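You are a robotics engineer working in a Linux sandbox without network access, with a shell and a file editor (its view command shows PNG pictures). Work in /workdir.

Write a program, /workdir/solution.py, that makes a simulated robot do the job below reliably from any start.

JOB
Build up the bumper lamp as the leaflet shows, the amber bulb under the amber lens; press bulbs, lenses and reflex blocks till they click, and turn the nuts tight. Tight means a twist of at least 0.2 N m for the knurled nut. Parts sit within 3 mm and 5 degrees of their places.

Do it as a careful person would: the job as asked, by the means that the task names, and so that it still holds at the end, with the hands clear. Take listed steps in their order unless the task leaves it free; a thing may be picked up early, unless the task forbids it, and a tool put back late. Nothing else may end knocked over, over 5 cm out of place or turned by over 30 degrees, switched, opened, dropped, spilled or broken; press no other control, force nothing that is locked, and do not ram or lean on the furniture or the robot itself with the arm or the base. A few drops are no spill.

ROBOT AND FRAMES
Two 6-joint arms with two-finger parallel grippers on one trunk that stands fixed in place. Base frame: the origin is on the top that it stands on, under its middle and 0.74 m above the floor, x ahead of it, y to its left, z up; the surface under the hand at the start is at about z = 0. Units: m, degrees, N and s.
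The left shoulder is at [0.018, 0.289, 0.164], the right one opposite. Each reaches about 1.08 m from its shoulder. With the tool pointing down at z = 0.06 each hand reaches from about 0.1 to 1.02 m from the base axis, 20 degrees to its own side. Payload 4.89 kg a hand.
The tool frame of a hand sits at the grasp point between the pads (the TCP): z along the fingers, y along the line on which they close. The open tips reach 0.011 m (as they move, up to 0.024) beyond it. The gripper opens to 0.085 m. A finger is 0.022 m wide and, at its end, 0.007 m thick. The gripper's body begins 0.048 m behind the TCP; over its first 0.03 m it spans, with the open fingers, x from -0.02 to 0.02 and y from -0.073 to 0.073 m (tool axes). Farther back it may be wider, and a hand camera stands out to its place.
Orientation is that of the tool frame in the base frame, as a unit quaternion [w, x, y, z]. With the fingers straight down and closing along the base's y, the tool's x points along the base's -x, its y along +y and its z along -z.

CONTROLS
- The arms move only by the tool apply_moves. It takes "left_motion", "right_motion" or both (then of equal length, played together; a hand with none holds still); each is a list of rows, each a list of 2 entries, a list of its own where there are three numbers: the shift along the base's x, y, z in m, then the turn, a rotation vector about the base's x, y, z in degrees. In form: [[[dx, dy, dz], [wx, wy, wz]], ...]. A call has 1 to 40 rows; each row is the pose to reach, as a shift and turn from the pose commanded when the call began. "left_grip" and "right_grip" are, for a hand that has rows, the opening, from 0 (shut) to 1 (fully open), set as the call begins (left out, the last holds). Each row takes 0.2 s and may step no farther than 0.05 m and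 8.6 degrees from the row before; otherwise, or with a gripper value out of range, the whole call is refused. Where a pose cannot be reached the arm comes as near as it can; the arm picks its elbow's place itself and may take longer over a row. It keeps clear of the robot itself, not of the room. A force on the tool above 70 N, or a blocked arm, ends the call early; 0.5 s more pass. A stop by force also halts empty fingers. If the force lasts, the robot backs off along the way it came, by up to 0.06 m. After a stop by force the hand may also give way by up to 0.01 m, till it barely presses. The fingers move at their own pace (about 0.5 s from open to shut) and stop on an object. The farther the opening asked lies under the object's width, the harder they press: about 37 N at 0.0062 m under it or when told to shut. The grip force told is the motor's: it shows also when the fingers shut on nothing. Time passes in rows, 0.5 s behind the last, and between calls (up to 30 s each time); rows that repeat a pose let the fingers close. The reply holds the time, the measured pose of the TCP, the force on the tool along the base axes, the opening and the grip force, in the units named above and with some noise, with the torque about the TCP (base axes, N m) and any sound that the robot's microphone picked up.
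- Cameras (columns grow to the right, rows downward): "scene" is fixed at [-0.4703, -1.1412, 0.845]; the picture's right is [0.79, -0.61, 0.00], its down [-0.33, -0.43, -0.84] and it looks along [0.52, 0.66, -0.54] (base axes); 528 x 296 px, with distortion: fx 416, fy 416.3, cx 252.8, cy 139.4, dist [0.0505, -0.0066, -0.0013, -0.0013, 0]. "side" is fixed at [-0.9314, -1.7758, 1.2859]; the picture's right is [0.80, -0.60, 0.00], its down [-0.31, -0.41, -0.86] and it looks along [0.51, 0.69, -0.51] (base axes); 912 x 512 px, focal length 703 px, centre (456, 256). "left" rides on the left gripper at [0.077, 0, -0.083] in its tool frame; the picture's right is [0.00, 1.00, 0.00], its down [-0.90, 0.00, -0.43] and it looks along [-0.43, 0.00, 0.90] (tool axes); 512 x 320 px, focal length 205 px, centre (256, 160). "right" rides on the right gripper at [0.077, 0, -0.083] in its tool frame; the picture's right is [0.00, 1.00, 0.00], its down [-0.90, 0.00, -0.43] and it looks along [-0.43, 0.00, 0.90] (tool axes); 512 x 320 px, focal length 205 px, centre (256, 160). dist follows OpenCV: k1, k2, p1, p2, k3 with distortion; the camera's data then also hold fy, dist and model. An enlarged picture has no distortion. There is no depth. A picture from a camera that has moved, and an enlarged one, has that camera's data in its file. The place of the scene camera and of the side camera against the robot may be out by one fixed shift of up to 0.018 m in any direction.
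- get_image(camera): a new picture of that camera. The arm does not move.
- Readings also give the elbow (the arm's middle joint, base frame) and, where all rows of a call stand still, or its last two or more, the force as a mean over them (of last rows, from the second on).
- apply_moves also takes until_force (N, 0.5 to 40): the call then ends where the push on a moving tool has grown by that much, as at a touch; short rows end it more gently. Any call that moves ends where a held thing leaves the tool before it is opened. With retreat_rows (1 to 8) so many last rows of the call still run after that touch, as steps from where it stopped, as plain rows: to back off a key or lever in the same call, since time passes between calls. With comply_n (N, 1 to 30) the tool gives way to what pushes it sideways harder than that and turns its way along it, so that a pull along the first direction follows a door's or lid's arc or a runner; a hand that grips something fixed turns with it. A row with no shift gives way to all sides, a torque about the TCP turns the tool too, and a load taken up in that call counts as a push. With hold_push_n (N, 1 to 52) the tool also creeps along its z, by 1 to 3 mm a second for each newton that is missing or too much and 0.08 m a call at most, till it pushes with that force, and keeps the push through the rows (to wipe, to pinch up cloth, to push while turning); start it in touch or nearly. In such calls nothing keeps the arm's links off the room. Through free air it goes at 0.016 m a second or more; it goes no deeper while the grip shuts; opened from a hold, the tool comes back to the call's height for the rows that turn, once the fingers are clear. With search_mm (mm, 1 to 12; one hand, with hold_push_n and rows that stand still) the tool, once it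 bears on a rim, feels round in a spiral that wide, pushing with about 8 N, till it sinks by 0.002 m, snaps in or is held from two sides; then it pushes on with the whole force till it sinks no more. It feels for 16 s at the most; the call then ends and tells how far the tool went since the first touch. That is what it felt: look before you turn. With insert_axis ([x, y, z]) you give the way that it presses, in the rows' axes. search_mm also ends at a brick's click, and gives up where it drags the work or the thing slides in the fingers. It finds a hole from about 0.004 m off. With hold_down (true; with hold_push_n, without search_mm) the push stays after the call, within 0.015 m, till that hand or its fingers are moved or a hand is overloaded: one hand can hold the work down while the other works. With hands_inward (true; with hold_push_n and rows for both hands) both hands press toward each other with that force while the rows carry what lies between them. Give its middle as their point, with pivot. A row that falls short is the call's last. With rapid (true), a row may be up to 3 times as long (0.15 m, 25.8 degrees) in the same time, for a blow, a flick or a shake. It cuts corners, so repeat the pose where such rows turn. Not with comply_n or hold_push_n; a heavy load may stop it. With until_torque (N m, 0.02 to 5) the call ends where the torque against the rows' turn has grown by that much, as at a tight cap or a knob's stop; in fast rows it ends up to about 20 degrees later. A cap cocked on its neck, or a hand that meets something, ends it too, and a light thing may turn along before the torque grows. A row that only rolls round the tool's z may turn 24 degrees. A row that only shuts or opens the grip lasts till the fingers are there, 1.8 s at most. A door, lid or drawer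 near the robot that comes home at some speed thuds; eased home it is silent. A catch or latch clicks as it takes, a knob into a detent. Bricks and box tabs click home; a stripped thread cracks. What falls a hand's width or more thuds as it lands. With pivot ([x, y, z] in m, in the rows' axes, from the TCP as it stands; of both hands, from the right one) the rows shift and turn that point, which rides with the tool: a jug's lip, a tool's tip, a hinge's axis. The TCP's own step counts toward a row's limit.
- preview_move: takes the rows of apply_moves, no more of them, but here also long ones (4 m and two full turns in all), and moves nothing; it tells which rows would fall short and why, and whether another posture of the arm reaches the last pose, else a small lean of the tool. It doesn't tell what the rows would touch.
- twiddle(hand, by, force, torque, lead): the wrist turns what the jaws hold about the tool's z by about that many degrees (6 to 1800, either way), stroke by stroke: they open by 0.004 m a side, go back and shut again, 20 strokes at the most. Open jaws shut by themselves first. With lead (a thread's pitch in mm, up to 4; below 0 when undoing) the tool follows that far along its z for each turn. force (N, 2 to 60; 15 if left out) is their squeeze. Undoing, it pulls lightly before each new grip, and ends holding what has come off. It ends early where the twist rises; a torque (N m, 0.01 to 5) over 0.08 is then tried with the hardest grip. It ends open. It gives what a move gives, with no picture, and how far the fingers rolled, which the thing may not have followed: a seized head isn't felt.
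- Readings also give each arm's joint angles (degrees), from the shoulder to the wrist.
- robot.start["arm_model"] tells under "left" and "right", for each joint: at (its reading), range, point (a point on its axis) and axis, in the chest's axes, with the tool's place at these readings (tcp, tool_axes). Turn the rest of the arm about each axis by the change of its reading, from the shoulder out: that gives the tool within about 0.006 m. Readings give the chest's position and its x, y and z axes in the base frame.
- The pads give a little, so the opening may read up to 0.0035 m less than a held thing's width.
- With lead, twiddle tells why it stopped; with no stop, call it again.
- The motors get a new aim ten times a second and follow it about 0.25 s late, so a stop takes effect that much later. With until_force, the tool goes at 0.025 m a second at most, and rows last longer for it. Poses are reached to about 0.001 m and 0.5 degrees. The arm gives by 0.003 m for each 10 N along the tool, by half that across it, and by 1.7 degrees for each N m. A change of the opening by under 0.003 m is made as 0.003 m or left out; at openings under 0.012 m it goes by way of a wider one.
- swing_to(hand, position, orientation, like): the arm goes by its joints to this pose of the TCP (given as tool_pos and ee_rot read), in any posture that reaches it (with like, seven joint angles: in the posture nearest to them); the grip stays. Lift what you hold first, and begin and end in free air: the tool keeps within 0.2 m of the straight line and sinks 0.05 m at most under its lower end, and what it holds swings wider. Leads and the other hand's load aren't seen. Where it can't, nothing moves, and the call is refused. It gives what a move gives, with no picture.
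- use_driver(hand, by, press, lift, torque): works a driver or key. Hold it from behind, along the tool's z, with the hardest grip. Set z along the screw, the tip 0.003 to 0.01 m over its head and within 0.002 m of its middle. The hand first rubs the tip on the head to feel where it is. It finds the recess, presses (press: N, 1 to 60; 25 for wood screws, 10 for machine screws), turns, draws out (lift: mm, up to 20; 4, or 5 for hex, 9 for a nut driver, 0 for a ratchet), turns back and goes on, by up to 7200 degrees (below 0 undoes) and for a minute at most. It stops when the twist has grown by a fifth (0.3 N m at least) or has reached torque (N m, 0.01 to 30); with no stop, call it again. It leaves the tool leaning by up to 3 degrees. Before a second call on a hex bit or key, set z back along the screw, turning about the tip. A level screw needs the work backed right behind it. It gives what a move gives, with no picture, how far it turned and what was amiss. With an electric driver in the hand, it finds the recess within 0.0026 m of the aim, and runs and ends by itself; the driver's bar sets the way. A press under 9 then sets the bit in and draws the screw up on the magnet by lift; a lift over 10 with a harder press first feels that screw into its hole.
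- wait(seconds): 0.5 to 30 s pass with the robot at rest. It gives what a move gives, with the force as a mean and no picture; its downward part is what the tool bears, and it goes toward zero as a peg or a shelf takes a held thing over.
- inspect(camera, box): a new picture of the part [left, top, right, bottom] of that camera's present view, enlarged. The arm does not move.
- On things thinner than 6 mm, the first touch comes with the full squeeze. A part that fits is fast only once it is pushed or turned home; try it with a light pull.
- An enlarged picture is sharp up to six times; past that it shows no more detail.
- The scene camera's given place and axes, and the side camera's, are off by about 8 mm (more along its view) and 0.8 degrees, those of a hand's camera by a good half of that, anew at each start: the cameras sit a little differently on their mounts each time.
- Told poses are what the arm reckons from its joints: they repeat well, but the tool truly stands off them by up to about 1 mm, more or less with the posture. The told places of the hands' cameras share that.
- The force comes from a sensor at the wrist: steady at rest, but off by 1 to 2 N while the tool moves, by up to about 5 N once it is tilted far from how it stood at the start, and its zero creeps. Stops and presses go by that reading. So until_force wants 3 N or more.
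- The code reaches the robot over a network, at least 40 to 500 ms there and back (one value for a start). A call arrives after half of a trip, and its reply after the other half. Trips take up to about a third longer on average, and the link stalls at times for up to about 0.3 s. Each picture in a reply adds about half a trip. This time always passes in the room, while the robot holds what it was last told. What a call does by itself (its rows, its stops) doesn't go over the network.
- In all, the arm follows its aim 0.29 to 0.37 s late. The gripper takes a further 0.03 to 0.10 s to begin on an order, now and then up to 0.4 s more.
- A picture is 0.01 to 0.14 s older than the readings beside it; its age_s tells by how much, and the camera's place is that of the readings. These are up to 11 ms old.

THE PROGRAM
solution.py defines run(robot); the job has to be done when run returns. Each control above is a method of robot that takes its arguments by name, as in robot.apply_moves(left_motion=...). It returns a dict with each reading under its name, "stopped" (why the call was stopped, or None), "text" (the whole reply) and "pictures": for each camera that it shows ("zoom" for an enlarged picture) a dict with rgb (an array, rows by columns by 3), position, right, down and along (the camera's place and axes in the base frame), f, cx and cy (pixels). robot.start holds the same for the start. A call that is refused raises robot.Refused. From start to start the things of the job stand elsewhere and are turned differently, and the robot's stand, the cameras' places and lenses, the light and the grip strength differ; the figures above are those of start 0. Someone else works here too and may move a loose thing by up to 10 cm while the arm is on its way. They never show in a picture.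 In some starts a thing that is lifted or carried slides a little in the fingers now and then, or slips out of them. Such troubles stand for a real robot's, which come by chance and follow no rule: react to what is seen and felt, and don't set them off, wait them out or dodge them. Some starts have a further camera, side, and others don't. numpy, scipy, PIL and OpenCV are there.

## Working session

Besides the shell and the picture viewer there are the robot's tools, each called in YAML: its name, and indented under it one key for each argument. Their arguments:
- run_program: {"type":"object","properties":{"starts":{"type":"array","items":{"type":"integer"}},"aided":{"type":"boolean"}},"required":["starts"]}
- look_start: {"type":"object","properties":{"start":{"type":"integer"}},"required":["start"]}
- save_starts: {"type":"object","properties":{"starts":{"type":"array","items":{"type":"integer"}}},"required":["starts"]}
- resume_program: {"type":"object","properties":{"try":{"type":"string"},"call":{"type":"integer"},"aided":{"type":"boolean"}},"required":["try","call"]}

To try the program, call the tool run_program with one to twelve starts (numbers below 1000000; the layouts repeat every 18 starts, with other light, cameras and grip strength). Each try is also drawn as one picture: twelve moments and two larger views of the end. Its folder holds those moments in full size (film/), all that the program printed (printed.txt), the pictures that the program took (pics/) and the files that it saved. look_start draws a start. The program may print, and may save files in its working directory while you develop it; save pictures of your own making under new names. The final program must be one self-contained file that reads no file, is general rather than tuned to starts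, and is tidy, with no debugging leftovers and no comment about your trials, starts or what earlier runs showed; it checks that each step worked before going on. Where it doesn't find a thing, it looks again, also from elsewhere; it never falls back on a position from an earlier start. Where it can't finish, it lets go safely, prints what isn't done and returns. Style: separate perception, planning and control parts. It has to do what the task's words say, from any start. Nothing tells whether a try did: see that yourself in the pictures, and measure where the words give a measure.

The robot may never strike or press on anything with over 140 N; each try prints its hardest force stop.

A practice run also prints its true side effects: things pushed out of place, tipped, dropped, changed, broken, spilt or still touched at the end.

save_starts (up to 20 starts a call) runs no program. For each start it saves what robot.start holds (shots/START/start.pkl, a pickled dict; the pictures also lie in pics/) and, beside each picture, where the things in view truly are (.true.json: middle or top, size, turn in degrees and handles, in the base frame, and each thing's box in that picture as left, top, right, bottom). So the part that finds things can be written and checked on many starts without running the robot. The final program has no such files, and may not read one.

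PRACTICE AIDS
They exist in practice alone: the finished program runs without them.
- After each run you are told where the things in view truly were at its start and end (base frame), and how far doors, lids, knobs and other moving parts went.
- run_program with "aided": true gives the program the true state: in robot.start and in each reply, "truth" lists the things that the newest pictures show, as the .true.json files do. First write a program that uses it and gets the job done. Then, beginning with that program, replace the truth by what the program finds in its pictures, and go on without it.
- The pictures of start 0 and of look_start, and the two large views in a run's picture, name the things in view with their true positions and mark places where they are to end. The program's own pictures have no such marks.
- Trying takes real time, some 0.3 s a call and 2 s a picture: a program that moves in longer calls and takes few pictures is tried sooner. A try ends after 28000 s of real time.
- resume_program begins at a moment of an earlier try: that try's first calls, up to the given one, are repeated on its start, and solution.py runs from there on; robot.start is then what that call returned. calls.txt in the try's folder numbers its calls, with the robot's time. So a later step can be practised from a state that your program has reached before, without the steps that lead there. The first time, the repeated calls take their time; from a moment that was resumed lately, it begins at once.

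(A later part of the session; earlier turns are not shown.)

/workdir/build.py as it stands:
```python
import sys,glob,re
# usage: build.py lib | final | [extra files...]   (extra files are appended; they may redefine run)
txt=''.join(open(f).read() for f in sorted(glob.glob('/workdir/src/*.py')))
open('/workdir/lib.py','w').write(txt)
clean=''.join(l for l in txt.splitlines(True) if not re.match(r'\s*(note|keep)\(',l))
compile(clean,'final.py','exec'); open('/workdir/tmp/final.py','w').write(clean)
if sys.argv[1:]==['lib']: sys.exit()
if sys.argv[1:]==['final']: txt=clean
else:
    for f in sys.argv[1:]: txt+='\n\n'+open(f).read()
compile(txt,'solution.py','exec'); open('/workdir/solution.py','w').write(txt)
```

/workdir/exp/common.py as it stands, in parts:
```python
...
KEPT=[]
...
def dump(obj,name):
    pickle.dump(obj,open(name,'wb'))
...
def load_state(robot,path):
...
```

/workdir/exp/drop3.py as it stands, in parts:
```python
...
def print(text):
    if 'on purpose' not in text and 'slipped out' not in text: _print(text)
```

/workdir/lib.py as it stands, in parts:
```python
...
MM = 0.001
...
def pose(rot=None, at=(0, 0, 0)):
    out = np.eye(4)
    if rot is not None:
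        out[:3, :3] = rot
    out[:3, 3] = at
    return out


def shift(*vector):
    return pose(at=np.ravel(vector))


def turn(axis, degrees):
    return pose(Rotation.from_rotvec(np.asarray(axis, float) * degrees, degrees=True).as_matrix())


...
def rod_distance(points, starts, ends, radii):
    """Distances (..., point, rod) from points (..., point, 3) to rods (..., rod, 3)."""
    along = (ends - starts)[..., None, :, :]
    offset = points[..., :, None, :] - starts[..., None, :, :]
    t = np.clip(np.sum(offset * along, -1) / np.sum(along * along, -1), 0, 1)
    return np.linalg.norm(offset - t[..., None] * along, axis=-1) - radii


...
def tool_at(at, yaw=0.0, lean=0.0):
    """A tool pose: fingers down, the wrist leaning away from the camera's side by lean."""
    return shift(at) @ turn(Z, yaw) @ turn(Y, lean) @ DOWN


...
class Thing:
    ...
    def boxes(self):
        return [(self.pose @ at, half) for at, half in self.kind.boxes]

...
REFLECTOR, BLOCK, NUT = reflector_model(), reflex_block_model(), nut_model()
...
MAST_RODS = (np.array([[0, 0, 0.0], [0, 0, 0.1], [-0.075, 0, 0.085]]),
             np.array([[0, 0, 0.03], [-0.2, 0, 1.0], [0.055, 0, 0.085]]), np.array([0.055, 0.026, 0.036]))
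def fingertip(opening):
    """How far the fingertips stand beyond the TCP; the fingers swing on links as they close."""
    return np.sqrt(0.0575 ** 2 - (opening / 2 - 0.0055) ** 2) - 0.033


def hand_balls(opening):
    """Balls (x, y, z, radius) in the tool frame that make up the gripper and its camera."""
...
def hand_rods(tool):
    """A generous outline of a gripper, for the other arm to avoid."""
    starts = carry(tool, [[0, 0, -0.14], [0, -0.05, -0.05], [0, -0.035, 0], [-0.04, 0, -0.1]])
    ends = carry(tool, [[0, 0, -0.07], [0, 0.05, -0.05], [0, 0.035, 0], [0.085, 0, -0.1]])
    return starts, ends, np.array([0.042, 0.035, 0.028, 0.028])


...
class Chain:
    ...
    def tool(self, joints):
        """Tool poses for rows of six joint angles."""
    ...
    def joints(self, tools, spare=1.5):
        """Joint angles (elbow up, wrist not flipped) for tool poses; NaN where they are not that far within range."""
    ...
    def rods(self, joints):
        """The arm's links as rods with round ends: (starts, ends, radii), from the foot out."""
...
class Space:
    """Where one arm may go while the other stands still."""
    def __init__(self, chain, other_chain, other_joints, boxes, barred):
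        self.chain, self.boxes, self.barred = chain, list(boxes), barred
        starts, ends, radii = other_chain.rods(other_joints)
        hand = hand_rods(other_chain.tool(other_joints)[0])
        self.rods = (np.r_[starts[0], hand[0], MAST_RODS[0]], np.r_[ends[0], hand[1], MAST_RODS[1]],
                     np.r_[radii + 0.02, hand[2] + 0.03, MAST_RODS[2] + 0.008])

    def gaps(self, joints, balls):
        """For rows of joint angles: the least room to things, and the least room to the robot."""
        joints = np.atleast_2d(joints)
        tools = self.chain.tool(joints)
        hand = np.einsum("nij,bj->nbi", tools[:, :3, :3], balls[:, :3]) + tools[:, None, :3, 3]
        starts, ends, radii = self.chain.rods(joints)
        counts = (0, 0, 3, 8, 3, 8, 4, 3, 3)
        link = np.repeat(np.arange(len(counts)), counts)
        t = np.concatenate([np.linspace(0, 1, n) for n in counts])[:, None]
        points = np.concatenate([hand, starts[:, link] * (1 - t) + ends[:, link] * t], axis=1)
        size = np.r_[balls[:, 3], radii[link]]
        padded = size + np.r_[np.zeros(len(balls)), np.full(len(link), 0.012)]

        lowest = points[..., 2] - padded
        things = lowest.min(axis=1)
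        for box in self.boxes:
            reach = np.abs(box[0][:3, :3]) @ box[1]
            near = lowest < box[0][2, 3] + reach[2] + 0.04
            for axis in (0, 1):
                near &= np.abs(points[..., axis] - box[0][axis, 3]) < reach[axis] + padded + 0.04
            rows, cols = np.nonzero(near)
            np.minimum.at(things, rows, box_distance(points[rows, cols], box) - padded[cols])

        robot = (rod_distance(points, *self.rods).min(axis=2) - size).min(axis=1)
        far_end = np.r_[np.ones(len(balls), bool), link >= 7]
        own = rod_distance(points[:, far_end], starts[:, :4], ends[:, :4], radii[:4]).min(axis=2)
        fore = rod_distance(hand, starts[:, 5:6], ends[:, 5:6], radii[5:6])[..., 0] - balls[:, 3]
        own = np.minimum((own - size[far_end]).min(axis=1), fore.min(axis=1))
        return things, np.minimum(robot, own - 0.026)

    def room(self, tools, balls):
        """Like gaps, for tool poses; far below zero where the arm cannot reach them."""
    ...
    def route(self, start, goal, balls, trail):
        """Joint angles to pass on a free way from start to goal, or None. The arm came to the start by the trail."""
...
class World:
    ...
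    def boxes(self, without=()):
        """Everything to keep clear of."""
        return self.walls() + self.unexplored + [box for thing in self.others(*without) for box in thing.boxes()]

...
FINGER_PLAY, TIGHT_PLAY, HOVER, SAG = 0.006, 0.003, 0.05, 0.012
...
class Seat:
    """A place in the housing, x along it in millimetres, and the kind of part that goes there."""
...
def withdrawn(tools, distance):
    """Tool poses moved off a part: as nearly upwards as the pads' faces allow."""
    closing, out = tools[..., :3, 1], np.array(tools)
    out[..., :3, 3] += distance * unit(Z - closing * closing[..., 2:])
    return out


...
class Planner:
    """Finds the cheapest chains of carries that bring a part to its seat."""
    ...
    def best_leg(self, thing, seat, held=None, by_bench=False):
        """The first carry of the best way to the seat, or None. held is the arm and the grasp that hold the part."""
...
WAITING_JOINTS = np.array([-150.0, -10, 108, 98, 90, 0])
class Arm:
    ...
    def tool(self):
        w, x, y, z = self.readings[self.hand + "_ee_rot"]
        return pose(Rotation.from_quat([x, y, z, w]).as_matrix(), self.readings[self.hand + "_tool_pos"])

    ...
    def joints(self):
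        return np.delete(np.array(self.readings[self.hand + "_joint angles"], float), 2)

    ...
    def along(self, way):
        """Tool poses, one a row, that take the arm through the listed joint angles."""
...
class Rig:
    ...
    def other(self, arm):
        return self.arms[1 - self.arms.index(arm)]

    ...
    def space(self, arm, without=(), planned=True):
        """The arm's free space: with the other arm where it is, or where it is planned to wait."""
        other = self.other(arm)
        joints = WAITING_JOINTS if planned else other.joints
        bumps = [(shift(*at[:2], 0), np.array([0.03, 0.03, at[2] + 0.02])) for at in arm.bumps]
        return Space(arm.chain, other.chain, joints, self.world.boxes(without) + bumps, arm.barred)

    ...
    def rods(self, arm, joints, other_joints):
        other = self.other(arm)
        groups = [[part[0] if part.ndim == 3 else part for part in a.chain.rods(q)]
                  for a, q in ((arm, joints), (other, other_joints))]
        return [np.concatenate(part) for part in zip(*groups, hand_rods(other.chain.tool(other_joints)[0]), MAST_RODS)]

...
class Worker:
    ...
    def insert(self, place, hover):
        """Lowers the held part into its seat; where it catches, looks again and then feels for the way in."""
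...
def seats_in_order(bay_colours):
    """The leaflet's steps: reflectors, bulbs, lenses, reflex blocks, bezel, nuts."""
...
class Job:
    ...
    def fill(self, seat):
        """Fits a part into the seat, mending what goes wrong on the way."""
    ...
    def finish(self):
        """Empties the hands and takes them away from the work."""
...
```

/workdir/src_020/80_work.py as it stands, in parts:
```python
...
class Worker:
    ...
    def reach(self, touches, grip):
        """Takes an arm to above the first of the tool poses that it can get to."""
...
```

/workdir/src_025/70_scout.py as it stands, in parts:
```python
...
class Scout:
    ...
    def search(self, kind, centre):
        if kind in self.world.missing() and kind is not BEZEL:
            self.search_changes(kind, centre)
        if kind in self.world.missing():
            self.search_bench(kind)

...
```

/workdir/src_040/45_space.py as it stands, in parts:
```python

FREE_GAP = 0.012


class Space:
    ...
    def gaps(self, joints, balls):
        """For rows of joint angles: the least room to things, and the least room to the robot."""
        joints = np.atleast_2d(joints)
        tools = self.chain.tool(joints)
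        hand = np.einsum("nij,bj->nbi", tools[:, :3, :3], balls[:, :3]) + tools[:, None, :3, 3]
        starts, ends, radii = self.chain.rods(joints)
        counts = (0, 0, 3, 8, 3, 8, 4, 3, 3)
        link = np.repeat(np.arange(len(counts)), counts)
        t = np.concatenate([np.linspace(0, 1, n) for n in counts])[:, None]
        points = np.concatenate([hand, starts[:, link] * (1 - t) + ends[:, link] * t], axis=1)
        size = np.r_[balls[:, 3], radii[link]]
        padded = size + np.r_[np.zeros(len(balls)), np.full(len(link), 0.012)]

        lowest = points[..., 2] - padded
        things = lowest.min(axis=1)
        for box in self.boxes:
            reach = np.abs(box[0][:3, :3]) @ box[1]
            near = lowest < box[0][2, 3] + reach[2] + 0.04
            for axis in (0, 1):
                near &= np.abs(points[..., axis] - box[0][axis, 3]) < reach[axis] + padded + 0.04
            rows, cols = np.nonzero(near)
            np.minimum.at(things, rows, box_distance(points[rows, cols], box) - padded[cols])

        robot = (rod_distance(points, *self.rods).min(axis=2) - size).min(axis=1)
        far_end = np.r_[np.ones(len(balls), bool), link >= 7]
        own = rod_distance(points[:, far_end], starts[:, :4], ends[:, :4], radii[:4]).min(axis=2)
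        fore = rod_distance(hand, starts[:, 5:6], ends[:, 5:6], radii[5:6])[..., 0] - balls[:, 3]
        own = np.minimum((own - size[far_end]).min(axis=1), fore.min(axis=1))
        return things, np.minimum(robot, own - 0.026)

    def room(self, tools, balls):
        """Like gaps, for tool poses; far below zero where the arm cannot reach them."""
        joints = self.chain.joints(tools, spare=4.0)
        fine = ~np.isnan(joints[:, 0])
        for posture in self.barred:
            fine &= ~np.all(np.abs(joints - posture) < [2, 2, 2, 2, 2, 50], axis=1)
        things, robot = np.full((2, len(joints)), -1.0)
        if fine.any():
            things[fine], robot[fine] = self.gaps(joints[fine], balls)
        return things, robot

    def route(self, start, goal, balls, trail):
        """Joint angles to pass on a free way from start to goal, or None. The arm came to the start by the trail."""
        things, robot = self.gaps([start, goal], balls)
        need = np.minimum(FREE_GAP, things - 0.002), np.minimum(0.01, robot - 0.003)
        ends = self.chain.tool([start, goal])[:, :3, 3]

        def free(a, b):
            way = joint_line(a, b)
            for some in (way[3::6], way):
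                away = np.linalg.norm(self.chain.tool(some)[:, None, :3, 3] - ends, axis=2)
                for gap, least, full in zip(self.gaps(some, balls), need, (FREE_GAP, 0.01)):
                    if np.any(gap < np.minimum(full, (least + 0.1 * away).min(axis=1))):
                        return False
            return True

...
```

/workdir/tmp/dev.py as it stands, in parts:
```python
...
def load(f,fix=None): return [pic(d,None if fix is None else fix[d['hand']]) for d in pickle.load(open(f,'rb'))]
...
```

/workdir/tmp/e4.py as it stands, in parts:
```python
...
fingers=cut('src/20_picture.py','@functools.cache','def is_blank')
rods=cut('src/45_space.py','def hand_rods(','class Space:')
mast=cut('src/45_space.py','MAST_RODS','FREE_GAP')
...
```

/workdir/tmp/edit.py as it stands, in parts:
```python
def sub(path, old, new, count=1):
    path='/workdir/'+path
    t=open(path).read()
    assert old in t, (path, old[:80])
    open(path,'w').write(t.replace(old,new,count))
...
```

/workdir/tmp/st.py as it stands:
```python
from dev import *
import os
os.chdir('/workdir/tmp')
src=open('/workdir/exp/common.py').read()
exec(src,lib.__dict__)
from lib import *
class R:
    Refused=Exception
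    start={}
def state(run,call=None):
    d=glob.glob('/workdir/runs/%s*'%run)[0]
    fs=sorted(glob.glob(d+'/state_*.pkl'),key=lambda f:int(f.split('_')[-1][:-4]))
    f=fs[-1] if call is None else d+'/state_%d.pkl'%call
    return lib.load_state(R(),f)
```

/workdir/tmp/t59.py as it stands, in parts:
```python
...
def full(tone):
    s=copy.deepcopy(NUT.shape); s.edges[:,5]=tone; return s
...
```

```bash
cd /workdir; cat > exp/resume_nut.py <<'EOF'
CASES={'627':('040_start627/state_531.pkl',shift(0.1499,-0.4008,0.0077)),
       '628':('040_start628/state_429.pkl',shift(0.0572,0.0615,0.0129)@pose(Rotation.from_rotvec([-88.1,56.1,90.0],degrees=True).as_matrix())),
       '631':('040_start631/state_510.pkl',shift(0.1355,-0.3702,0.0134)@turn(Y,90))}
def run(robot):
    path,at=CASES[CASE]
    rig=load_state(robot,'/workdir/runs/'+path); w=rig.world
    for a in rig.arms: a.aim=a.tool
    w.things=[t for t in w.things if t.kind is not NUT or t.fitted]+[Thing(NUT,at)]
    job=Job(rig)
    try:
        job.fill(seats_in_order(w.bay_colours)[sum(t.fitted for t in w.things)])
    except Trouble as t: print('gave up',t)
    job.finish(); dump(KEPT,'kept.pkl')
EOF
echo "CASE='631'" > exp/case.py; python3 build.py exp/common.py exp/resume_nut.py exp/case.py; grep -n "STATE\|=====" runs/040_start628/log.txt | tail -5; grep "ADD nut\|leg nut" runs/040_start628/log.txt | sed -n '3,16p' | cut -c1-110
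```

```text
237: 819 #387 ===== bezel 0
246: 837 #403 STATE None
247: 837 #403 ===== nut -150
263: 963 #429 STATE None
264: 963 #429 ===== nut 150
 838 #403 leg nut (right True 3.746 0.006 [0.0 0.0 20.0 173.9 46.6 -0.0] [251.7 -100.8 57.2 -0.1 0.1 60.1])
 843 #406 leg nut (right True 3.747 0.006 [-0.0 -0.0 20.0 46.6 -173.9 -0.0] [251.7 -100.8 57.2 -0.1 -0.1 -119.
 851 #414 leg nut (right True 0.2213 0.006 [-0.0 -0.0 20.0 46.6 -173.9 -0.0] [251.7 -100.8 57.2 -0.1 -0.1 -119
 858 #420 ADD nut [251.7 -100.8 56.2 -0.1 0.1 90.1] [-0.001993 0.0004305 1] (knurled nut [1.74 -0.8212 1.196] 
 965 #429 leg nut (right True 1.281 0.006 [0.0 0.0 20.0 46.6 -173.9 -0.0] [251.1 199.2 56.6 -0.1 -0.1 -119.9])
 970 #435 leg nut (right True 0.6432 0.006 [-0.0 -0.0 20.0 46.6 -173.9 -0.0] [251.1 199.2 56.6 -0.1 -0.1 -119.
 979 #444 ADD nut [149.2 258.7 7.5 -0.0 0.0 1.5] [-0.0001616 -0.0001062 1] (knurled nut [1.161 -1.305 -0.4867]
 980 #444 leg nut (right True 1.844 0.006 [-0.0 0.0 20.0 173.9 -46.6 0.0] [251.1 199.2 56.6 -0.0 0.1 120.1])
 986 #450 leg nut (right True 0.6432 0.006 [-0.0 0.0 20.0 173.9 -46.6 0.0] [251.1 199.2 56.6 -0.0 0.1 120.1])
1043 #478 ADD nut [58.7 61.1 13.2 -90.3 49.0 84.4] [-0.9946 -0.1041 -0.003311] (knurled nut [1.669 -0.8732 1.2
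1043 #478 leg nut (right False 21.93 0.006 [-15.4 -1.6 20.8 -7.3 139.8 2.7] [100.0 140.0 7.5 0.0 0.0 -60.0])
1054 #482 leg nut (right False 22.73 0.006 [-16.9 -1.8 19.7 -7.0 134.8 2.9] [100.0 140.0 7.5 0.0 0.0 -60.0])
1058 #483 leg nut (right False 24.62 0.006 [-15.4 -1.6 20.8 -167.0 -8.7 -60.8] [100.0 140.0 7.5 -0.0 -0.0 -150
1063 #484 leg nut (right False 24.64 0.006 [-16.9 -1.8 19.7 -164.0 -8.6 -67.9] [100.0 140.0 7.5 -0.0 -0.0 -150
```

resume_program:
  try: "040_start631"
  call: 510
  aided: true

```text
start 631: the program ran to its end; ended at 2005 s after 163 calls; force stops 0; side effects: none; picture: runs/042_start631/film.png
truly, at the start (base frame, m): chrome reflector middle [0.133, 0.241, 0.01], turned 3.0 degrees; chrome reflector middle [0.437, 0.401, 0.01], turned 136.0 degrees; chrome reflector middle [0.179, 0.464, 0.01], turned 152.0 degrees; lamp bezel middle [0.415, -0.031, 0.012], turned 81.0 degrees; amber bulb middle [0.376, 0.315, 0.01], turned 174.0 degrees; clear bulb middle [0.25, 0.583, 0.01], turned -113.0 degrees; clear bulb middle [0.376, 0.493, 0.01], turned 22.0 degrees; amber lamp lens middle [0.281, -0.327, 0.022], turned 22.0 degrees; red lamp lens middle [0.088, 0.119, 0.022], turned -172.0 degrees; white lamp lens middle [0.396, -0.271, 0.022], turned 116.0 degrees; red reflex block middle [0.296, -0.107, 0.013], turned 64.0 degrees; red reflex block middle [0.183, -0.121, 0.013], turned 49.0 degrees; knurled nut middle [0.192, -0.059, 0.008], turned -108.0 degrees; knurled nut middle [0.092, -0.215, 0.008], turned 31.0 degrees; leaflet middle [0.592, 0.077, 0.133], turned -88.0 degrees; bezel rest middle [0.37, 0.15, 0.006], turned -90.0 degrees
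truly, at the end (base frame, m): chrome reflector middle [0.25, 0.15, 0.034], turned -90.0 degrees; chrome reflector middle [0.25, 0.086, 0.034], turned 90.0 degrees; lamp bezel middle [0.25, 0.15, 0.036], turned 90.0 degrees; amber bulb middle [0.25, 0.214, 0.049], turned -90.0 degrees; clear bulb middle [0.25, 0.15, 0.049], turned -89.0 degrees; clear bulb middle [0.25, 0.086, 0.049], turned -89.0 degrees; amber lamp lens middle [0.25, 0.214, 0.051], turned -90.0 degrees; red lamp lens middle [0.25, 0.15, 0.051], turned 90.0 degrees; white lamp lens middle [0.25, 0.086, 0.051], turned -90.0 degrees; red reflex block middle [0.25, 0.041, 0.037], turned 90.0 degrees; red reflex block middle [0.25, 0.259, 0.037], turned 90.0 degrees; knurled nut middle [0.135, -0.371, 0.012], turned 91.0 degrees; knurled nut middle [0.25, 0.0, 0.05], turned 151.0 degrees
While fitting the nut: the nut lies where no grasp was found for it.
While fitting the nut: the nut lies where no grasp was found for it.
While fitting the nut: the nut lies where no grasp was found for it.
While fitting the nut: the nut lies where no grasp was found for it.
While fitting the nut: the nut lies where no grasp was found for it.
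While fitting the nut: the nut lies where no grasp was found for it.
While fitting the nut: the nut lies where no grasp was found for it.
While fitting the nut: the nut lies where no grasp was found for it.
While fitting the nut: the nut lies where no grasp was found for it.
While fitting the nut: the nut lies where no grasp was found for it.
While fitting the nut: the nut lies where no grasp was found for it.
While fitting the nut: the nut lies where no grasp was found for it.
gave up the nut could not be fitted
```

```bash
cd /workdir; grep "leg nut" runs/042_start631/log.txt | head -24 | cut -c1-130; grep "fall short" runs/042_start631/replies.txt | sed 's/.*would fall short//' | cut -c1-250 | head -24
```

```text
 633 #510 leg nut (left False 83.45 0.003 [-13.9 0.0 28.0 0.0 140.0 0.0] [200.0 -140.0 7.5 -0.0 -0.0 -150.0])
 640 #511 leg nut (left False 84.3 0.003 [-9.2 0.0 29.0 0.0 150.0 0.0] [200.0 -140.0 7.5 -0.0 -0.0 -90.0])
 647 #512 leg nut (left False 86.24 0.003 [-13.9 0.0 28.0 169.1 0.0 61.6] [200.0 -140.0 7.5 -0.0 -0.0 -90.0])
 654 #513 leg nut (left False 86.54 0.003 [-16.1 0.0 27.0 0.0 135.0 0.0] [200.0 -140.0 7.5 -0.0 -0.0 -150.0])
 660 #514 leg nut (left False 88.65 0.003 [-16.1 0.0 27.0 166.3 0.0 68.9] [200.0 -140.0 7.5 -0.0 -0.0 -90.0])
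 667 #515 leg nut (left False 92.28 0.003 [-18.1 0.0 25.7 0.0 130.0 0.0] [200.0 -140.0 7.5 -0.0 -0.0 -150.0])
 672 #516 leg nut (left False 94.18 0.003 [-18.1 0.0 25.7 163.1 0.0 76.1] [200.0 -140.0 7.5 -0.0 -0.0 -150.0])
 677 #517 leg nut (left False 115.3 0.003 [-21.8 0.0 22.1 155.9 0.0 90.0] [200.0 -140.0 7.5 -0.0 -0.0 -150.0])
 681 #518 leg nut (right False 221.1 0.003 [-13.9 0.0 28.0 0.0 140.0 0.0] [200.0 -140.0 7.5 0.0 0.0 150.0])
 690 #521 leg nut (right False 222.4 0.003 [-9.2 0.0 29.0 0.0 150.0 0.0] [200.0 -140.0 7.5 0.0 0.0 150.0])
 695 #522 leg nut (right False 223.9 0.003 [-13.9 0.0 28.0 169.1 0.0 61.6] [200.0 -140.0 7.5 0.0 0.0 150.0])
 698 #523 leg nut (right False 233.4 0.003 [-16.1 0.0 27.0 166.3 0.0 68.9] [200.0 -140.0 7.5 0.0 0.0 150.0])
 702 #524 leg nut (right False 251.7 0.003 [-18.1 0.0 25.7 163.1 0.0 76.1] [200.0 -140.0 7.5 0.0 0.0 150.0])
 705 #525 leg nut (left False 260.3 0.003 [-21.8 0.0 22.1 0.0 120.0 0.0] [200.0 -140.0 13.0 -23.5 87.8 23.5])
 709 #526 leg nut (right False 373.7 0.003 [-16.1 0.0 27.0 0.0 135.0 0.0] [200.0 -140.0 7.5 0.0 0.0 150.0])
 711 #527 leg nut (right False 547.1 0.003 [-19.4 0.0 23.1 0.0 150.0 0.0] [200.0 -140.0 7.5 0.0 0.0 150.0])
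 712 #528 leg nut None
 745 #540 leg nut (left False 215 0.003 [-12.0 0.1 22.1 0.5 150.0 -0.1] [200.0 -140.0 7.5 -0.0 -0.0 -90.0])
 751 #541 leg nut None
 786 #553 leg nut None
 823 #565 leg nut None
 863 #577 leg nut (left False 114.8 0.003 [-20.0 1.7 -24.1 2.3 55.0 -4.4] [200.0 -140.0 13.0 -20.0 88.9 27.4])
 872 #578 leg nut (left False 115.5 0.003 [-20.0 1.7 -24.1 81.1 -3.4 155.8] [380.0 -60.0 13.0 71.4 65.8 -65.6])
 874 #579 leg nut (right False 399.8 0.003 [-20.0 1.7 -24.1 2.3 55.0 -4.4] [380.0 -60.0 13.0 -43.7 83.3 50.5])
: row 10, 11 (row 10: the arm would meet the robot's body; short by 0.008 m and 2.0 degrees; another posture of the arm reaches the last pose)
: row 10, 11 (row 10: the arm would meet the robot's body; short by 0.007 m and 2.0 degrees; another posture of the arm reaches the last pose)
: row 19, 20, 21 (row 19: the arm would meet the robot's body; short by 0.004 m and 1.0 degrees; another posture of the arm reaches the last pose)
: row 9, 10, 11 (row 9: the arm would meet the robot's body; short by 0.005 m and 1.0 degrees; another posture of the arm reaches the last pose)
: row 19, 20, 21 (row 19: the arm would meet the robot's body; short by 0.008 m and 3.0 degrees; another posture of the arm reaches the last pose)
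: row 9, 10, 11 (row 9: the arm would meet the robot's body; short by 0.006 m and 1.0 degrees; no clear posture reaches the last pose from here)
: row 19, 20 (row 19: the arm would meet the robot's body; short by 0.008 m and 3.0 degrees; no clear posture reaches the last pose from here)
: row 19, 20 (row 19: the arm would meet the robot's body; short by 0.009 m and 3.0 degrees; no clear posture reaches the last pose from here)
: row 22, 23 (row 22: the arm would meet the robot's body; short by 0.014 m and 4.0 degrees; no clear posture reaches the last pose from here; it does with the tool turned by [-19.0, 0.0, 23.0] degrees about the base axes)
: row 22, 23 (row 22: the arm would meet the robot's body; short by 0.019 m and 5.0 degrees; no clear posture reaches the last pose from here; it does with the tool turned by [-15.0, 0.0, 26.0] degrees about the base axes)
: row 20, 21 (row 20: the arm would meet the robot's body; short by 0.015 m and 3.0 degrees; no clear posture reaches the last pose from here; it does with the tool turned by [-19.0, 0.0, 23.0] degrees about the base axes)
: row 20, 21 (row 20: the arm would meet the robot's body; short by 0.014 m and 3.0 degrees; no clear posture reaches the last pose from here; it does with the tool turned by [-21.0, 0.0, 21.0] degrees about the base axes)
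: row 19, 20, 21 (row 19: the arm would meet the robot's body; short by 0.036 m and 6.0 degrees; no clear posture reaches the last pose from here)
: row 39, 40 (row 39: the arm would meet the other arm; short by 0.008 m and 0.0 degrees; no clear posture reaches the last pose from here)
: row 22, 23 (row 22: the arm would meet the robot's body; short by 0.013 m and 3.0 degrees; no clear posture reaches the last pose from here; it does with the tool turned by [-21.0, 0.0, 21.0] degrees about the base axes)
: row 22, 23 (row 22: the arm would meet the robot's body; short by 0.018 m and 5.0 degrees; no clear posture reaches the last pose from here; it does with the tool turned by [-15.0, 0.0, 26.0] degrees about the base axes)
: row 22, 23, 24 (row 22: the arm would meet the robot's body; short by 0.014 m and 5.0 degrees; no clear posture reaches the last pose from here; it does with the tool turned by [-15.0, 0.0, 26.0] degrees about the base axes)
: row 40 (row 40: the arm would meet the robot's body; short by 0.048 m and 3.0 degrees; no clear posture reaches the last pose from here)
: row 40 (row 40: the arm would meet the robot's body; short by 0.04 m and 2.0 degrees; no clear posture reaches the last pose from here)
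: row 17, 18, 19, 20, 21 (row 17: the arm would meet the robot's body; short by 0.012 m and 2.0 degrees; no clear posture reaches the last pose from here)
: row 17, 18, 19, 20, 21 (row 17: the arm would meet the robot's body; short by 0.026 m and 4.0 degrees; no clear posture reaches the last pose from here)
: row 22, 23 (row 22: the arm would meet the robot's body; short by 0.012 m and 3.0 degrees; no clear posture reaches the last pose from here)
: row 20, 21 (row 20: the arm would meet the robot's body; short by 0.015 m and 4.0 degrees; no clear posture reaches the last pose from here)
```

```bash
cd /workdir; ls runs/*/selfcol.pkl; python3 - <<'EOF'
import sys; sys.path.insert(0,'/workdir/tmp')
from edit import *
sub('src/45_space.py','''        starts, ends, radii = other_chain.rods(other_joints)
        hand = hand_rods(other_chain.tool(other_joints)[0])
        self.rods = (np.r_[starts[0], hand[0], MAST_RODS[0]], np.r_[ends[0], hand[1], MAST_RODS[1]],
                     np.r_[radii + 0.02, hand[2] + 0.03, MAST_RODS[2] + 0.008])
''','''        own, other = chain.rods(other_joints), other_chain.rods(other_joints)
        hand = hand_rods(other_chain.tool(other_joints)[0])
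        self.rods = (np.r_[other[0][0, 1:], hand[0], MAST_RODS[0][1:]], np.r_[other[1][0, 1:], hand[1], MAST_RODS[1][1:]],
                     np.r_[other[2][1:] + 0.02, hand[2] + 0.03, MAST_RODS[2][1:] + 0.008])
        self.feet = [np.array([own[0][0, 0], other[0][0, 0], MAST_RODS[0][0]]), np.array([own[1][0, 0], other[1][0, 0], MAST_RODS[1][0]]),
                     np.array([own[2][0], other[2][0], MAST_RODS[2][0]])]
''')
sub('src/45_space.py','''        things = lowest.min(axis=1)
''','''        things = np.minimum(lowest, rod_distance(points, *self.feet).min(axis=2) - size).min(axis=1)
''')
sub('src/45_space.py','''starts[:, :4], ends[:, :4], radii[:4])''','''starts[:, 1:4], ends[:, 1:4], radii[1:4])''')
EOF
cp lib.py tmp/lib_old.py; python3 build.py lib; cat > tmp/t63.py <<'EOF'
from st import *
import lib_old,re
rig=state('040_start631'); L,R=rig.arms
rows=[]
for line in open('/workdir/runs/041_start0/log.txt'):
    m=re.search(r'#\d+ ([\d.]+) (\w+) (-?\d+) (\d+) (-?\d+) (\d+) r (\d+)',line)
    if not m or int(m.group(7))==140: continue
    opening,kind,a,lean,off,flip,r=float(m.group(1)),m.group(2),*map(int,m.groups()[2:])
    c={'own':[0.06,-0.42],'other':[0.06,0.42],'mast':[0,0]}[kind]
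    d=np.array([np.cos(np.radians(a)),np.sin(np.radians(a)),0]); h=np.array([np.cos(np.radians(a+off)),np.sin(np.radians(a+off)),0])
    z=-np.sin(np.radians(lean))*h-np.cos(np.radians(lean))*Z; y=np.cross(Z,h)*(1 if flip else -1)
    p=pose(np.c_[np.cross(y,z),y,z],np.r_[c,0.012]+d*r*MM-fingertip(opening)*z)
    g=[M.Space(R.chain,L.chain,WAITING_JOINTS,[],[]).room([p],hand_balls(opening)) for M in (lib_old,lib)]
    print(opening,kind,a,lean,off,flip,r,'old %.0f new %.0f'%(g[0][1][0]*1000,g[1][1][0]*1000))
import glob,pickle
for f in glob.glob('/workdir/runs/*/selfcol.pkl'):
    res=[]
    for kind,ps,t,Lj in pickle.load(open(f,'rb')):
        m=re.search(r'fall short: row ([\d, ]+)\(row \d+: ([^;]*);',t)
        if not m or 'meet' not in m.group(2): continue
        k=int(m.group(1).split(',')[0])-1
        if k<4: continue
        res.append([M.Space(R.chain,L.chain,Lj,[],[]).room([ps[k]],hand_balls(0.085))[1][0]*1000 for M in (lib_old,lib)])
    res=np.array(res); res=res[res[:,0]>-900]
    print(len(res),np.percentile(res,[0,10,50,90,97,100],axis=0).round(1).T)
EOF
cd tmp; python3 t63.py | paste - - -
```

```text
runs/007_start0/selfcol.pkl
0.037 own 10 20 0 0 137 old 1 new 1	0.037 own 10 40 0 0 95 old -14 new 4	0.037 own 10 40 0 180 95 old -16 new -16
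0.037 own 10 50 0 180 92 old -15 new 2	0.037 own 10 60 0 180 86 old -20 new -2	0.037 own 10 70 0 180 77 old -27 new -9
0.037 own 10 80 0 180 59 old -43 new -24	0.037 own 10 60 40 180 92 old -29 new -11	0.037 own 10 60 -40 180 104 old -17 new 0
0.037 own 10 70 60 180 104 old -22 new -5	0.037 own 60 20 0 0 137 old 1 new 1	0.037 own 60 20 0 180 137 old -30 new -30
0.037 own 60 40 0 0 98 old -11 new 6	0.037 own 60 40 0 180 98 old -13 new -13	0.037 own 60 50 0 180 92 old -15 new 2
0.037 own 60 60 0 180 86 old -20 new -2	0.037 own 60 70 0 180 77 old -27 new -9	0.037 own 60 80 0 180 59 old -43 new -24
0.037 own 60 60 40 180 95 old -26 new -8	0.037 own 60 60 -40 180 101 old -20 new -3	0.037 own 60 70 90 180 137 old -28 new -28
0.037 other -30 0 0 0 134 old -11 new -11	0.037 other -30 20 0 0 101 old -4 new -0	0.037 other -30 20 0 180 128 old -14 new -14
0.037 other -30 40 0 0 95 old -8 new 10	0.037 other -30 40 0 180 95 old -8 new 5	0.037 other -30 50 0 180 89 old -12 new 5
0.037 other -30 60 0 180 83 old -16 new 1	0.037 other -30 70 0 180 74 old -24 new -6	0.037 other -30 60 -40 180 101 old -14 new 3
0.037 other -30 70 -60 180 104 old -1000 new -1000	0.037 mast 0 0 0 0 68 old -42 new -42	0.037 mast 0 0 0 180 104 old -28 new -28
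0.037 mast 0 0 90 0 92 old -43 new -43	0.037 mast 0 0 90 180 92 old -43 new -43	0.037 mast 0 20 0 0 56 old -30 new -30
0.037 mast 0 20 0 180 56 old -30 new -30	0.037 mast 0 60 40 180 59 old -20 new 6	0.037 mast 0 60 -40 180 59 old -20 new 6
0.037 mast 0 70 60 180 65 old -19 new 13	0.037 mast 0 70 -60 180 113 old -11 new -11	0.037 mast 0 70 90 180 83 old -12 new -5
0.037 mast -50 0 0 0 68 old -25 new -25	0.037 mast -50 0 0 180 107 old -27 new -27	0.037 mast -50 0 90 0 95 old -26 new -26
0.037 mast -50 0 90 180 92 old -28 new -28	0.037 mast -50 20 0 0 53 old -17 new -17	0.037 mast -50 20 0 180 56 old -27 new -27
0.037 mast -50 60 40 180 59 old -20 new -1	0.037 mast -50 70 60 180 65 old -19 new 1	0.037 mast -50 70 90 180 83 old -12 new -5
0.085 own 10 40 0 0 89 old -11 new 2	0.085 own 10 40 0 180 89 old -29 new -29	0.085 own 10 60 0 180 80 old -16 new 1
0.085 own 10 70 60 180 119 old -25 new -8	0.085 own 60 40 0 0 83 old -16 new -4	0.085 own 60 40 0 180 89 old -29 new -29
0.085 own 60 60 0 180 71 old -24 new -6	0.085 own 60 70 60 180 116 old -28 new -10	0.085 other -30 40 0 0 89 old -5 new 13
0.085 other -30 40 0 180 89 old -9 new -9	0.085 other -30 60 0 180 80 old -10 new 7	0.085 mast 0 0 90 0 110 old -43 new -43
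0.085 mast 0 0 90 180 110 old -43 new -43	0.085 mast 0 70 60 180 77 old -22 new 21	0.085 mast -50 0 90 0 110 old -23 new -23
0.085 mast -50 0 90 180 110 old -23 new -23	0.085 mast -50 70 60 180 77 old -22 new -1	0.0 own 10 40 0 0 95 old -16 new 1
0.0 own 10 40 0 180 95 old -16 new -15	0.0 own 10 60 0 180 83 old -25 new -8	0.0 own 10 70 60 180 92 old -19 new -1
0.0 own 60 40 0 0 98 old -13 new 4	0.0 own 60 40 0 180 98 old -13 new -13	0.0 own 60 60 0 180 89 old -19 new -2
0.0 other -30 40 0 0 89 old -16 new 1	0.0 other -30 40 0 180 89 old -16 new -0	0.0 other -30 60 0 180 80 old -22 new -5
0.0 mast 0 0 90 0 89 old -44 new -44	0.0 mast 0 0 90 180 89 old -44 new -44	0.0 mast 0 40 0 0 53 old -17 new -17
0.0 mast 0 40 0 180 53 old -17 new -17	0.0 mast -50 0 90 0 92 old -26 new -26	0.0 mast -50 0 90 180 92 old -26 new -26
190 [[-47.  -30.3 -17.8  -4.9  -1.9   2.5]	 [-47.  -30.3 -17.8  -4.9  -1.9   2.5]]	
```

```bash
cd /workdir; cp src_040/45_space.py src/45_space.py; python3 - <<'EOF'
import sys; sys.path.insert(0,'/workdir/tmp')
from edit import *
sub('src/45_space.py','FREE_GAP = 0.012\n','FREE_GAPS = np.array([0.012, 0.01, 0.01])  # the room to keep to things, to the robot\'s limbs and to its feet\n')
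sub('src/45_space.py','''        self.rods = (np.r_[starts[0], hand[0], MAST_RODS[0]], np.r_[ends[0], hand[1], MAST_RODS[1]],
                     np.r_[radii + 0.02, hand[2] + 0.03, MAST_RODS[2] + 0.008])
''','''        self.rods = (np.r_[starts[0], hand[0], MAST_RODS[0]], np.r_[ends[0], hand[1], MAST_RODS[1]],
                     np.r_[radii + 0.02, hand[2] + 0.03, MAST_RODS[2] + 0.008])
        self.feet = self.rods[0][:, 2] < 0.03
''')
sub('src/45_space.py','''the least room to things, and the least room to the robot."""''','''the least room to things, to the robot's limbs and to its feet."""''')
sub('src/45_space.py','''        robot = (rod_distance(points, *self.rods).min(axis=2) - size).min(axis=1)
        far_end = np.r_[np.ones(len(balls), bool), link >= 7]
        own = rod_distance(points[:, far_end], starts[:, :4], ends[:, :4], radii[:4]).min(axis=2)
        fore = rod_distance(hand, starts[:, 5:6], ends[:, 5:6], radii[5:6])[..., 0] - balls[:, 3]
        own = np.minimum((own - size[far_end]).min(axis=1), fore.min(axis=1))
        return things, np.minimum(robot, own - 0.026)
''','''        def room_to(chosen, *rods):
            return (rod_distance(points[:, chosen], *rods) - size[chosen, None]).min(axis=1)

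        others = room_to(slice(None), *self.rods)
        own = room_to(np.r_[np.ones(len(balls), bool), link >= 7], starts[:, :4], ends[:, :4], radii[:4] + 0.026)
        fore = room_to(slice(len(balls)), starts[:, 5:6], ends[:, 5:6], radii[5:6] + 0.026)
        limbs, feet = np.c_[others[:, ~self.feet], own[:, 1:], fore], np.c_[others[:, self.feet], own[:, :1]]
        return np.array([things, limbs.min(axis=1), feet.min(axis=1)])
''')
sub('src/45_space.py','''        """Like gaps, for tool poses; far below zero where the arm cannot reach them."""''','''        """For tool poses: the least room to things and to the robot; far below zero where they are out of reach."""''')
sub('src/45_space.py','''        things, robot = np.full((2, len(joints)), -1.0)
        if fine.any():
            things[fine], robot[fine] = self.gaps(joints[fine], balls)
        return things, robot
''','''        gaps = np.full((3, len(joints)), -1.0)
        if fine.any():
            gaps[:, fine] = self.gaps(joints[fine], balls)
        return gaps[0], gaps[1:].min(axis=0)
''')
sub('src/45_space.py','''        things, robot = self.gaps([start, goal], balls)
        need = np.minimum(FREE_GAP, things - 0.002), np.minimum(0.01, robot - 0.003)
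''','''        need = np.minimum(FREE_GAPS[:, None], self.gaps([start, goal], balls) - [[0.002], [0.003], [0.003]])
''')
sub('src/45_space.py','''need, (FREE_GAP, 0.01)):''','''need, FREE_GAPS):''')
EOF
grep -n "FREE_GAP\b" src/*.py; python3 build.py lib; cat > tmp/t64.py <<'EOF'
from st import *
import lib_old
rig=state('040_start631'); L,R=rig.arms
rng=np.random.default_rng(0)
tools=np.array([tool_at([rng.uniform(0,0.4),rng.uniform(-0.6,0.5),rng.uniform(0.02,0.3)],rng.uniform(-180,180),rng.uniform(-50,50)) for _ in range(3000)])
for M in (lib_old,lib):
    import time; t=time.time()
    sp=M.Space(R.chain,L.chain,WAITING_JOINTS,rig.world.boxes(),[]); g=np.array(sp.room(tools,hand_balls(0.05))); print(time.time()-t)
    if M is lib: print(np.abs(g-g0).max(), sp.feet)
    g0=g
EOF
cd tmp; python3 t64.py; cd ..; python3 build.py exp/common.py exp/resume_nut.py exp/case.py
```

```text
1.1957602500915527
0.7889847755432129
4.163336342344337e-17 [ True False False False False False False False False False False False False  True False False]
```

resume_program:
  try: "040_start631"
  call: 510
  aided: true

```text
start 631: the program ran to its end; ended at 1996 s after 162 calls; force stops 0; side effects: none; picture: runs/043_start631/film.png
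truly, at the start (base frame, m): chrome reflector middle [0.133, 0.241, 0.01], turned 3.0 degrees; chrome reflector middle [0.437, 0.401, 0.01], turned 136.0 degrees; chrome reflector middle [0.179, 0.464, 0.01], turned 152.0 degrees; lamp bezel middle [0.415, -0.031, 0.012], turned 81.0 degrees; amber bulb middle [0.376, 0.315, 0.01], turned 174.0 degrees; clear bulb middle [0.25, 0.583, 0.01], turned -113.0 degrees; clear bulb middle [0.376, 0.493, 0.01], turned 22.0 degrees; amber lamp lens middle [0.281, -0.327, 0.022], turned 22.0 degrees; red lamp lens middle [0.088, 0.119, 0.022], turned -172.0 degrees; white lamp lens middle [0.396, -0.271, 0.022], turned 116.0 degrees; red reflex block middle [0.296, -0.107, 0.013], turned 64.0 degrees; red reflex block middle [0.183, -0.121, 0.013], turned 49.0 degrees; knurled nut middle [0.192, -0.059, 0.008], turned -108.0 degrees; knurled nut middle [0.092, -0.215, 0.008], turned 31.0 degrees; leaflet middle [0.592, 0.077, 0.133], turned -88.0 degrees; bezel rest middle [0.37, 0.15, 0.006], turned -90.0 degrees
truly, at the end (base frame, m): lamp bezel middle [0.25, 0.15, 0.036], turned 90.0 degrees; amber lamp lens middle [0.25, 0.214, 0.051], turned -90.0 degrees; red lamp lens middle [0.25, 0.15, 0.051], turned 90.0 degrees; white lamp lens middle [0.25, 0.086, 0.051], turned -90.0 degrees; red reflex block middle [0.25, 0.041, 0.037], turned 90.0 degrees; red reflex block middle [0.25, 0.259, 0.037], turned 90.0 degrees; knurled nut middle [0.135, -0.371, 0.012], turned 91.0 degrees; knurled nut middle [0.25, 0.0, 0.05], turned 151.0 degrees
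While fitting the nut: the nut lies where no grasp was found for it.
While fitting the nut: the nut lies where no grasp was found for it.
While fitting the nut: the nut lies where no grasp was found for it.
While fitting the nut: the nut lies where no grasp was found for it.
While fitting the nut: the nut lies where no grasp was found for it.
While fitting the nut: the nut lies where no grasp was found for it.
While fitting the nut: the nut lies where no grasp was found for it.
While fitting the nut: the nut lies where no grasp was found for it.
While fitting the nut: the nut lies where no grasp was found for it.
While fitting the nut: the nut lies where no grasp was found for it.
While fitting the nut: the nut lies where no grasp was found for it.
While fitting the nut: the nut lies where no grasp was found for it.
gave up the nut could not be fitted
```

```bash
cd /workdir; grep "leg nut" runs/043_start631/log.txt | head -8 | cut -c1-130; grep "fall short" runs/043_start631/replies.txt | sed 's/.*would fall short//' | cut -c1-250 | head -8; cat > tmp/t65.py <<'EOF'
from st import *
lib.note=lambda *a:None
rig=state('040_start631'); w=rig.world; L,R=rig.arms
nut=[t for t in w.things if t.kind is NUT and not t.fitted][0]
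leg=Planner(rig).best_leg(nut,Seat(NUT,150)); arm=leg.arm
planned=nut.pose@leg.grasp.tool; target=withdrawn(planned,HOVER)
balls=np.r_[hand_balls(arm.opening),hand_balls(leg.grasp.opening)]
sp=rig.space(arm,(),False); goal=arm.chain.joints(target)[0]
way=sp.route(arm.joints,goal,balls,[]); print(np.round(way,1))
poses=arm.along(way)+[planned]
for k,p in enumerate(poses):
    q=arm.chain.joints(p)[0]; print(k+1,(p[:3,3]*1000).round(),q.round(),(sp.gaps(q,balls)[:,0]*1000).round(1))
EOF
cd tmp; python3 t65.py
```

```text
   6 #510 leg nut (left False 83.45 0.003 [-13.9 0.0 28.0 0.0 140.0 0.0] [200.0 -140.0 7.5 -0.0 -0.0 -150.0])
  13 #511 leg nut (left False 84.3 0.003 [-9.2 0.0 29.0 0.0 150.0 0.0] [200.0 -140.0 7.5 -0.0 -0.0 -90.0])
  20 #512 leg nut (left False 86.24 0.003 [-13.9 0.0 28.0 169.1 0.0 61.6] [200.0 -140.0 7.5 -0.0 -0.0 -90.0])
  26 #513 leg nut (left False 86.54 0.003 [-16.1 0.0 27.0 0.0 135.0 0.0] [200.0 -140.0 7.5 -0.0 -0.0 -150.0])
  32 #514 leg nut (left False 88.65 0.003 [-16.1 0.0 27.0 166.3 0.0 68.9] [200.0 -140.0 7.5 -0.0 -0.0 -90.0])
  38 #515 leg nut (left False 92.28 0.003 [-18.1 0.0 25.7 0.0 130.0 0.0] [200.0 -140.0 7.5 -0.0 -0.0 -150.0])
  43 #516 leg nut (left False 94.18 0.003 [-18.1 0.0 25.7 163.1 0.0 76.1] [200.0 -140.0 7.5 -0.0 -0.0 -150.0])
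  48 #517 leg nut (left False 115.3 0.003 [-21.8 0.0 22.1 155.9 0.0 90.0] [200.0 -140.0 7.5 -0.0 -0.0 -150.0])
: row 10, 11 (row 10: the arm would meet the robot's body; short by 0.008 m and 2.0 degrees; another posture of the arm reaches the last pose)
: row 10, 11 (row 10: the arm would meet the robot's body; short by 0.007 m and 2.0 degrees; another posture of the arm reaches the last pose)
: row 19, 20, 21 (row 19: the arm would meet the robot's body; short by 0.004 m and 1.0 degrees; another posture of the arm reaches the last pose)
: row 9, 10, 11 (row 9: the arm would meet the robot's body; short by 0.005 m and 1.0 degrees; another posture of the arm reaches the last pose)
: row 19, 20, 21 (row 19: the arm would meet the robot's body; short by 0.008 m and 3.0 degrees; another posture of the arm reaches the last pose)
: row 9, 10, 11 (row 9: the arm would meet the robot's body; short by 0.006 m and 1.0 degrees; no clear posture reaches the last pose from here)
: row 19, 20 (row 19: the arm would meet the robot's body; short by 0.008 m and 3.0 degrees; no clear posture reaches the last pose from here)
: row 19, 20 (row 19: the arm would meet the robot's body; short by 0.009 m and 3.0 degrees; no clear posture reaches the last pose from here)
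[[ 49.4   2.4 123.1 126.6  91.1   9.7]
 [ 60.7  58.8  46.2  75.   47.9  49.3]]
1 [250. -42. 124.] [ 50.   8. 116. 122.  87.  14.] [ 88.  82. 181.]
2 [248. -86. 125.] [ 52.  14. 108. 116.  82.  18.] [ 88.   87.  193.8]
3 [ 245. -129.  124.] [ 53.  20. 100. 111.  78.  22.] [ 88.   91.7 209.3]
4 [ 238. -171.  122.] [ 54.  25.  92. 106.  73.  26.] [ 88.   96.3 190.5]
5 [ 229. -214.  117.] [ 55.  32.  83. 100.  69.  30.] [ 88.  101.  150.8]
6 [ 217. -257.  110.] [57. 38. 74. 94. 64. 35.] [ 82.6  96.1 110.4]
7 [ 202. -296.  101.] [58. 45. 65. 88. 59. 40.] [74.9 71.2 71.8]
8 [ 186. -331.   91.] [59. 51. 57. 82. 54. 44.] [66.4 37.6 37.3]
9 [ 168. -363.   80.] [60. 57. 48. 76. 49. 48.] [34.4  7.5  5.4]
10 [ 164. -370.   77.] [61. 59. 46. 75. 48. 49.] [30.6  1.  -1.7]
11 [ 164. -370.   27.] [61. 62. 48. 80. 48. 49.] [  2.7   4.2 -13. ]
```

```bash
cd /workdir; cp src_040/45_space.py src/45_space.py; echo "CASE='628'" > exp/case.py; python3 build.py exp/common.py exp/resume_nut.py exp/case.py
```

```text
(no output)
```

resume_program:
  try: "040_start628"
  call: 478
  aided: true

```text
start 628: the program ran to its end; ended at 1700 s after 154 calls; force stops 0; side effects: none; picture: runs/044_start628/film.png
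truly, at the start (base frame, m): chrome reflector middle [0.258, 0.351, 0.01], turned 95.0 degrees; chrome reflector middle [0.409, 0.391, 0.01], turned -137.0 degrees; chrome reflector middle [0.069, 0.253, 0.01], turned -90.0 degrees; lamp bezel middle [0.357, 0.015, 0.018], turned 75.0 degrees; amber bulb middle [0.138, 0.204, 0.01], turned -27.0 degrees; clear bulb middle [0.146, 0.058, 0.01], turned 107.0 degrees; clear bulb middle [0.326, 0.296, 0.012], turned -34.0 degrees; amber lamp lens middle [0.353, -0.453, 0.022], turned 2.0 degrees; red lamp lens middle [0.374, -0.286, 0.022], turned 172.0 degrees; white lamp lens middle [0.01, -0.168, 0.022], turned -30.0 degrees; red reflex block middle [0.097, -0.202, 0.013], turned 69.0 degrees; red reflex block middle [0.174, -0.221, 0.013], turned -60.0 degrees; knurled nut middle [0.14, -0.02, 0.008], turned 32.0 degrees; knurled nut middle [0.322, -0.2, 0.008], turned 33.0 degrees; leaflet middle [0.591, 0.011, 0.133], turned -82.0 degrees; bezel rest middle [0.35, 0.029, 0.006], turned -91.0 degrees
truly, at the end (base frame, m): chrome reflector middle [0.25, 0.05, 0.034], turned -90.0 degrees; chrome reflector middle [0.25, 0.114, 0.034], turned 90.0 degrees; chrome reflector middle [0.25, -0.014, 0.034], turned 90.0 degrees; lamp bezel middle [0.251, 0.049, 0.036], turned 90.0 degrees; amber bulb middle [0.25, 0.114, 0.049], turned -91.0 degrees; clear bulb middle [0.25, -0.014, 0.049], turned -90.0 degrees; clear bulb middle [0.25, 0.05, 0.049], turned 89.0 degrees; amber lamp lens middle [0.25, 0.114, 0.051], turned 90.0 degrees; red lamp lens middle [0.25, 0.05, 0.051], turned -90.0 degrees; white lamp lens middle [0.25, -0.014, 0.051], turned 90.0 degrees; red reflex block middle [0.25, 0.159, 0.037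], turned 90.0 degrees; red reflex block middle [0.25, -0.059, 0.037], turned 89.0 degrees; knurled nut middle [0.25, -0.1, 0.05], turned -60.0 degrees; knurled nut middle [0.057, 0.062, 0.012], turned 27.0 degrees
While fitting the nut: the nut lies where no grasp was found for it.
While fitting the nut: the nut lies where no grasp was found for it.
While fitting the nut: the nut lies where no grasp was found for it.
While fitting the nut: the nut lies where no grasp was found for it.
While fitting the nut: the nut lies where no grasp was found for it.
While fitting the nut: the nut lies where no grasp was found for it.
While fitting the nut: the nut lies where no grasp was found for it.
While fitting the nut: the nut lies where no grasp was found for it.
While fitting the nut: the nut lies where no grasp was found for it.
While fitting the nut: the nut lies where no grasp was found for it.
While fitting the nut: the nut lies where no grasp was found for it.
While fitting the nut: the nut lies where no grasp was found for it.
gave up the nut could not be fitted
```

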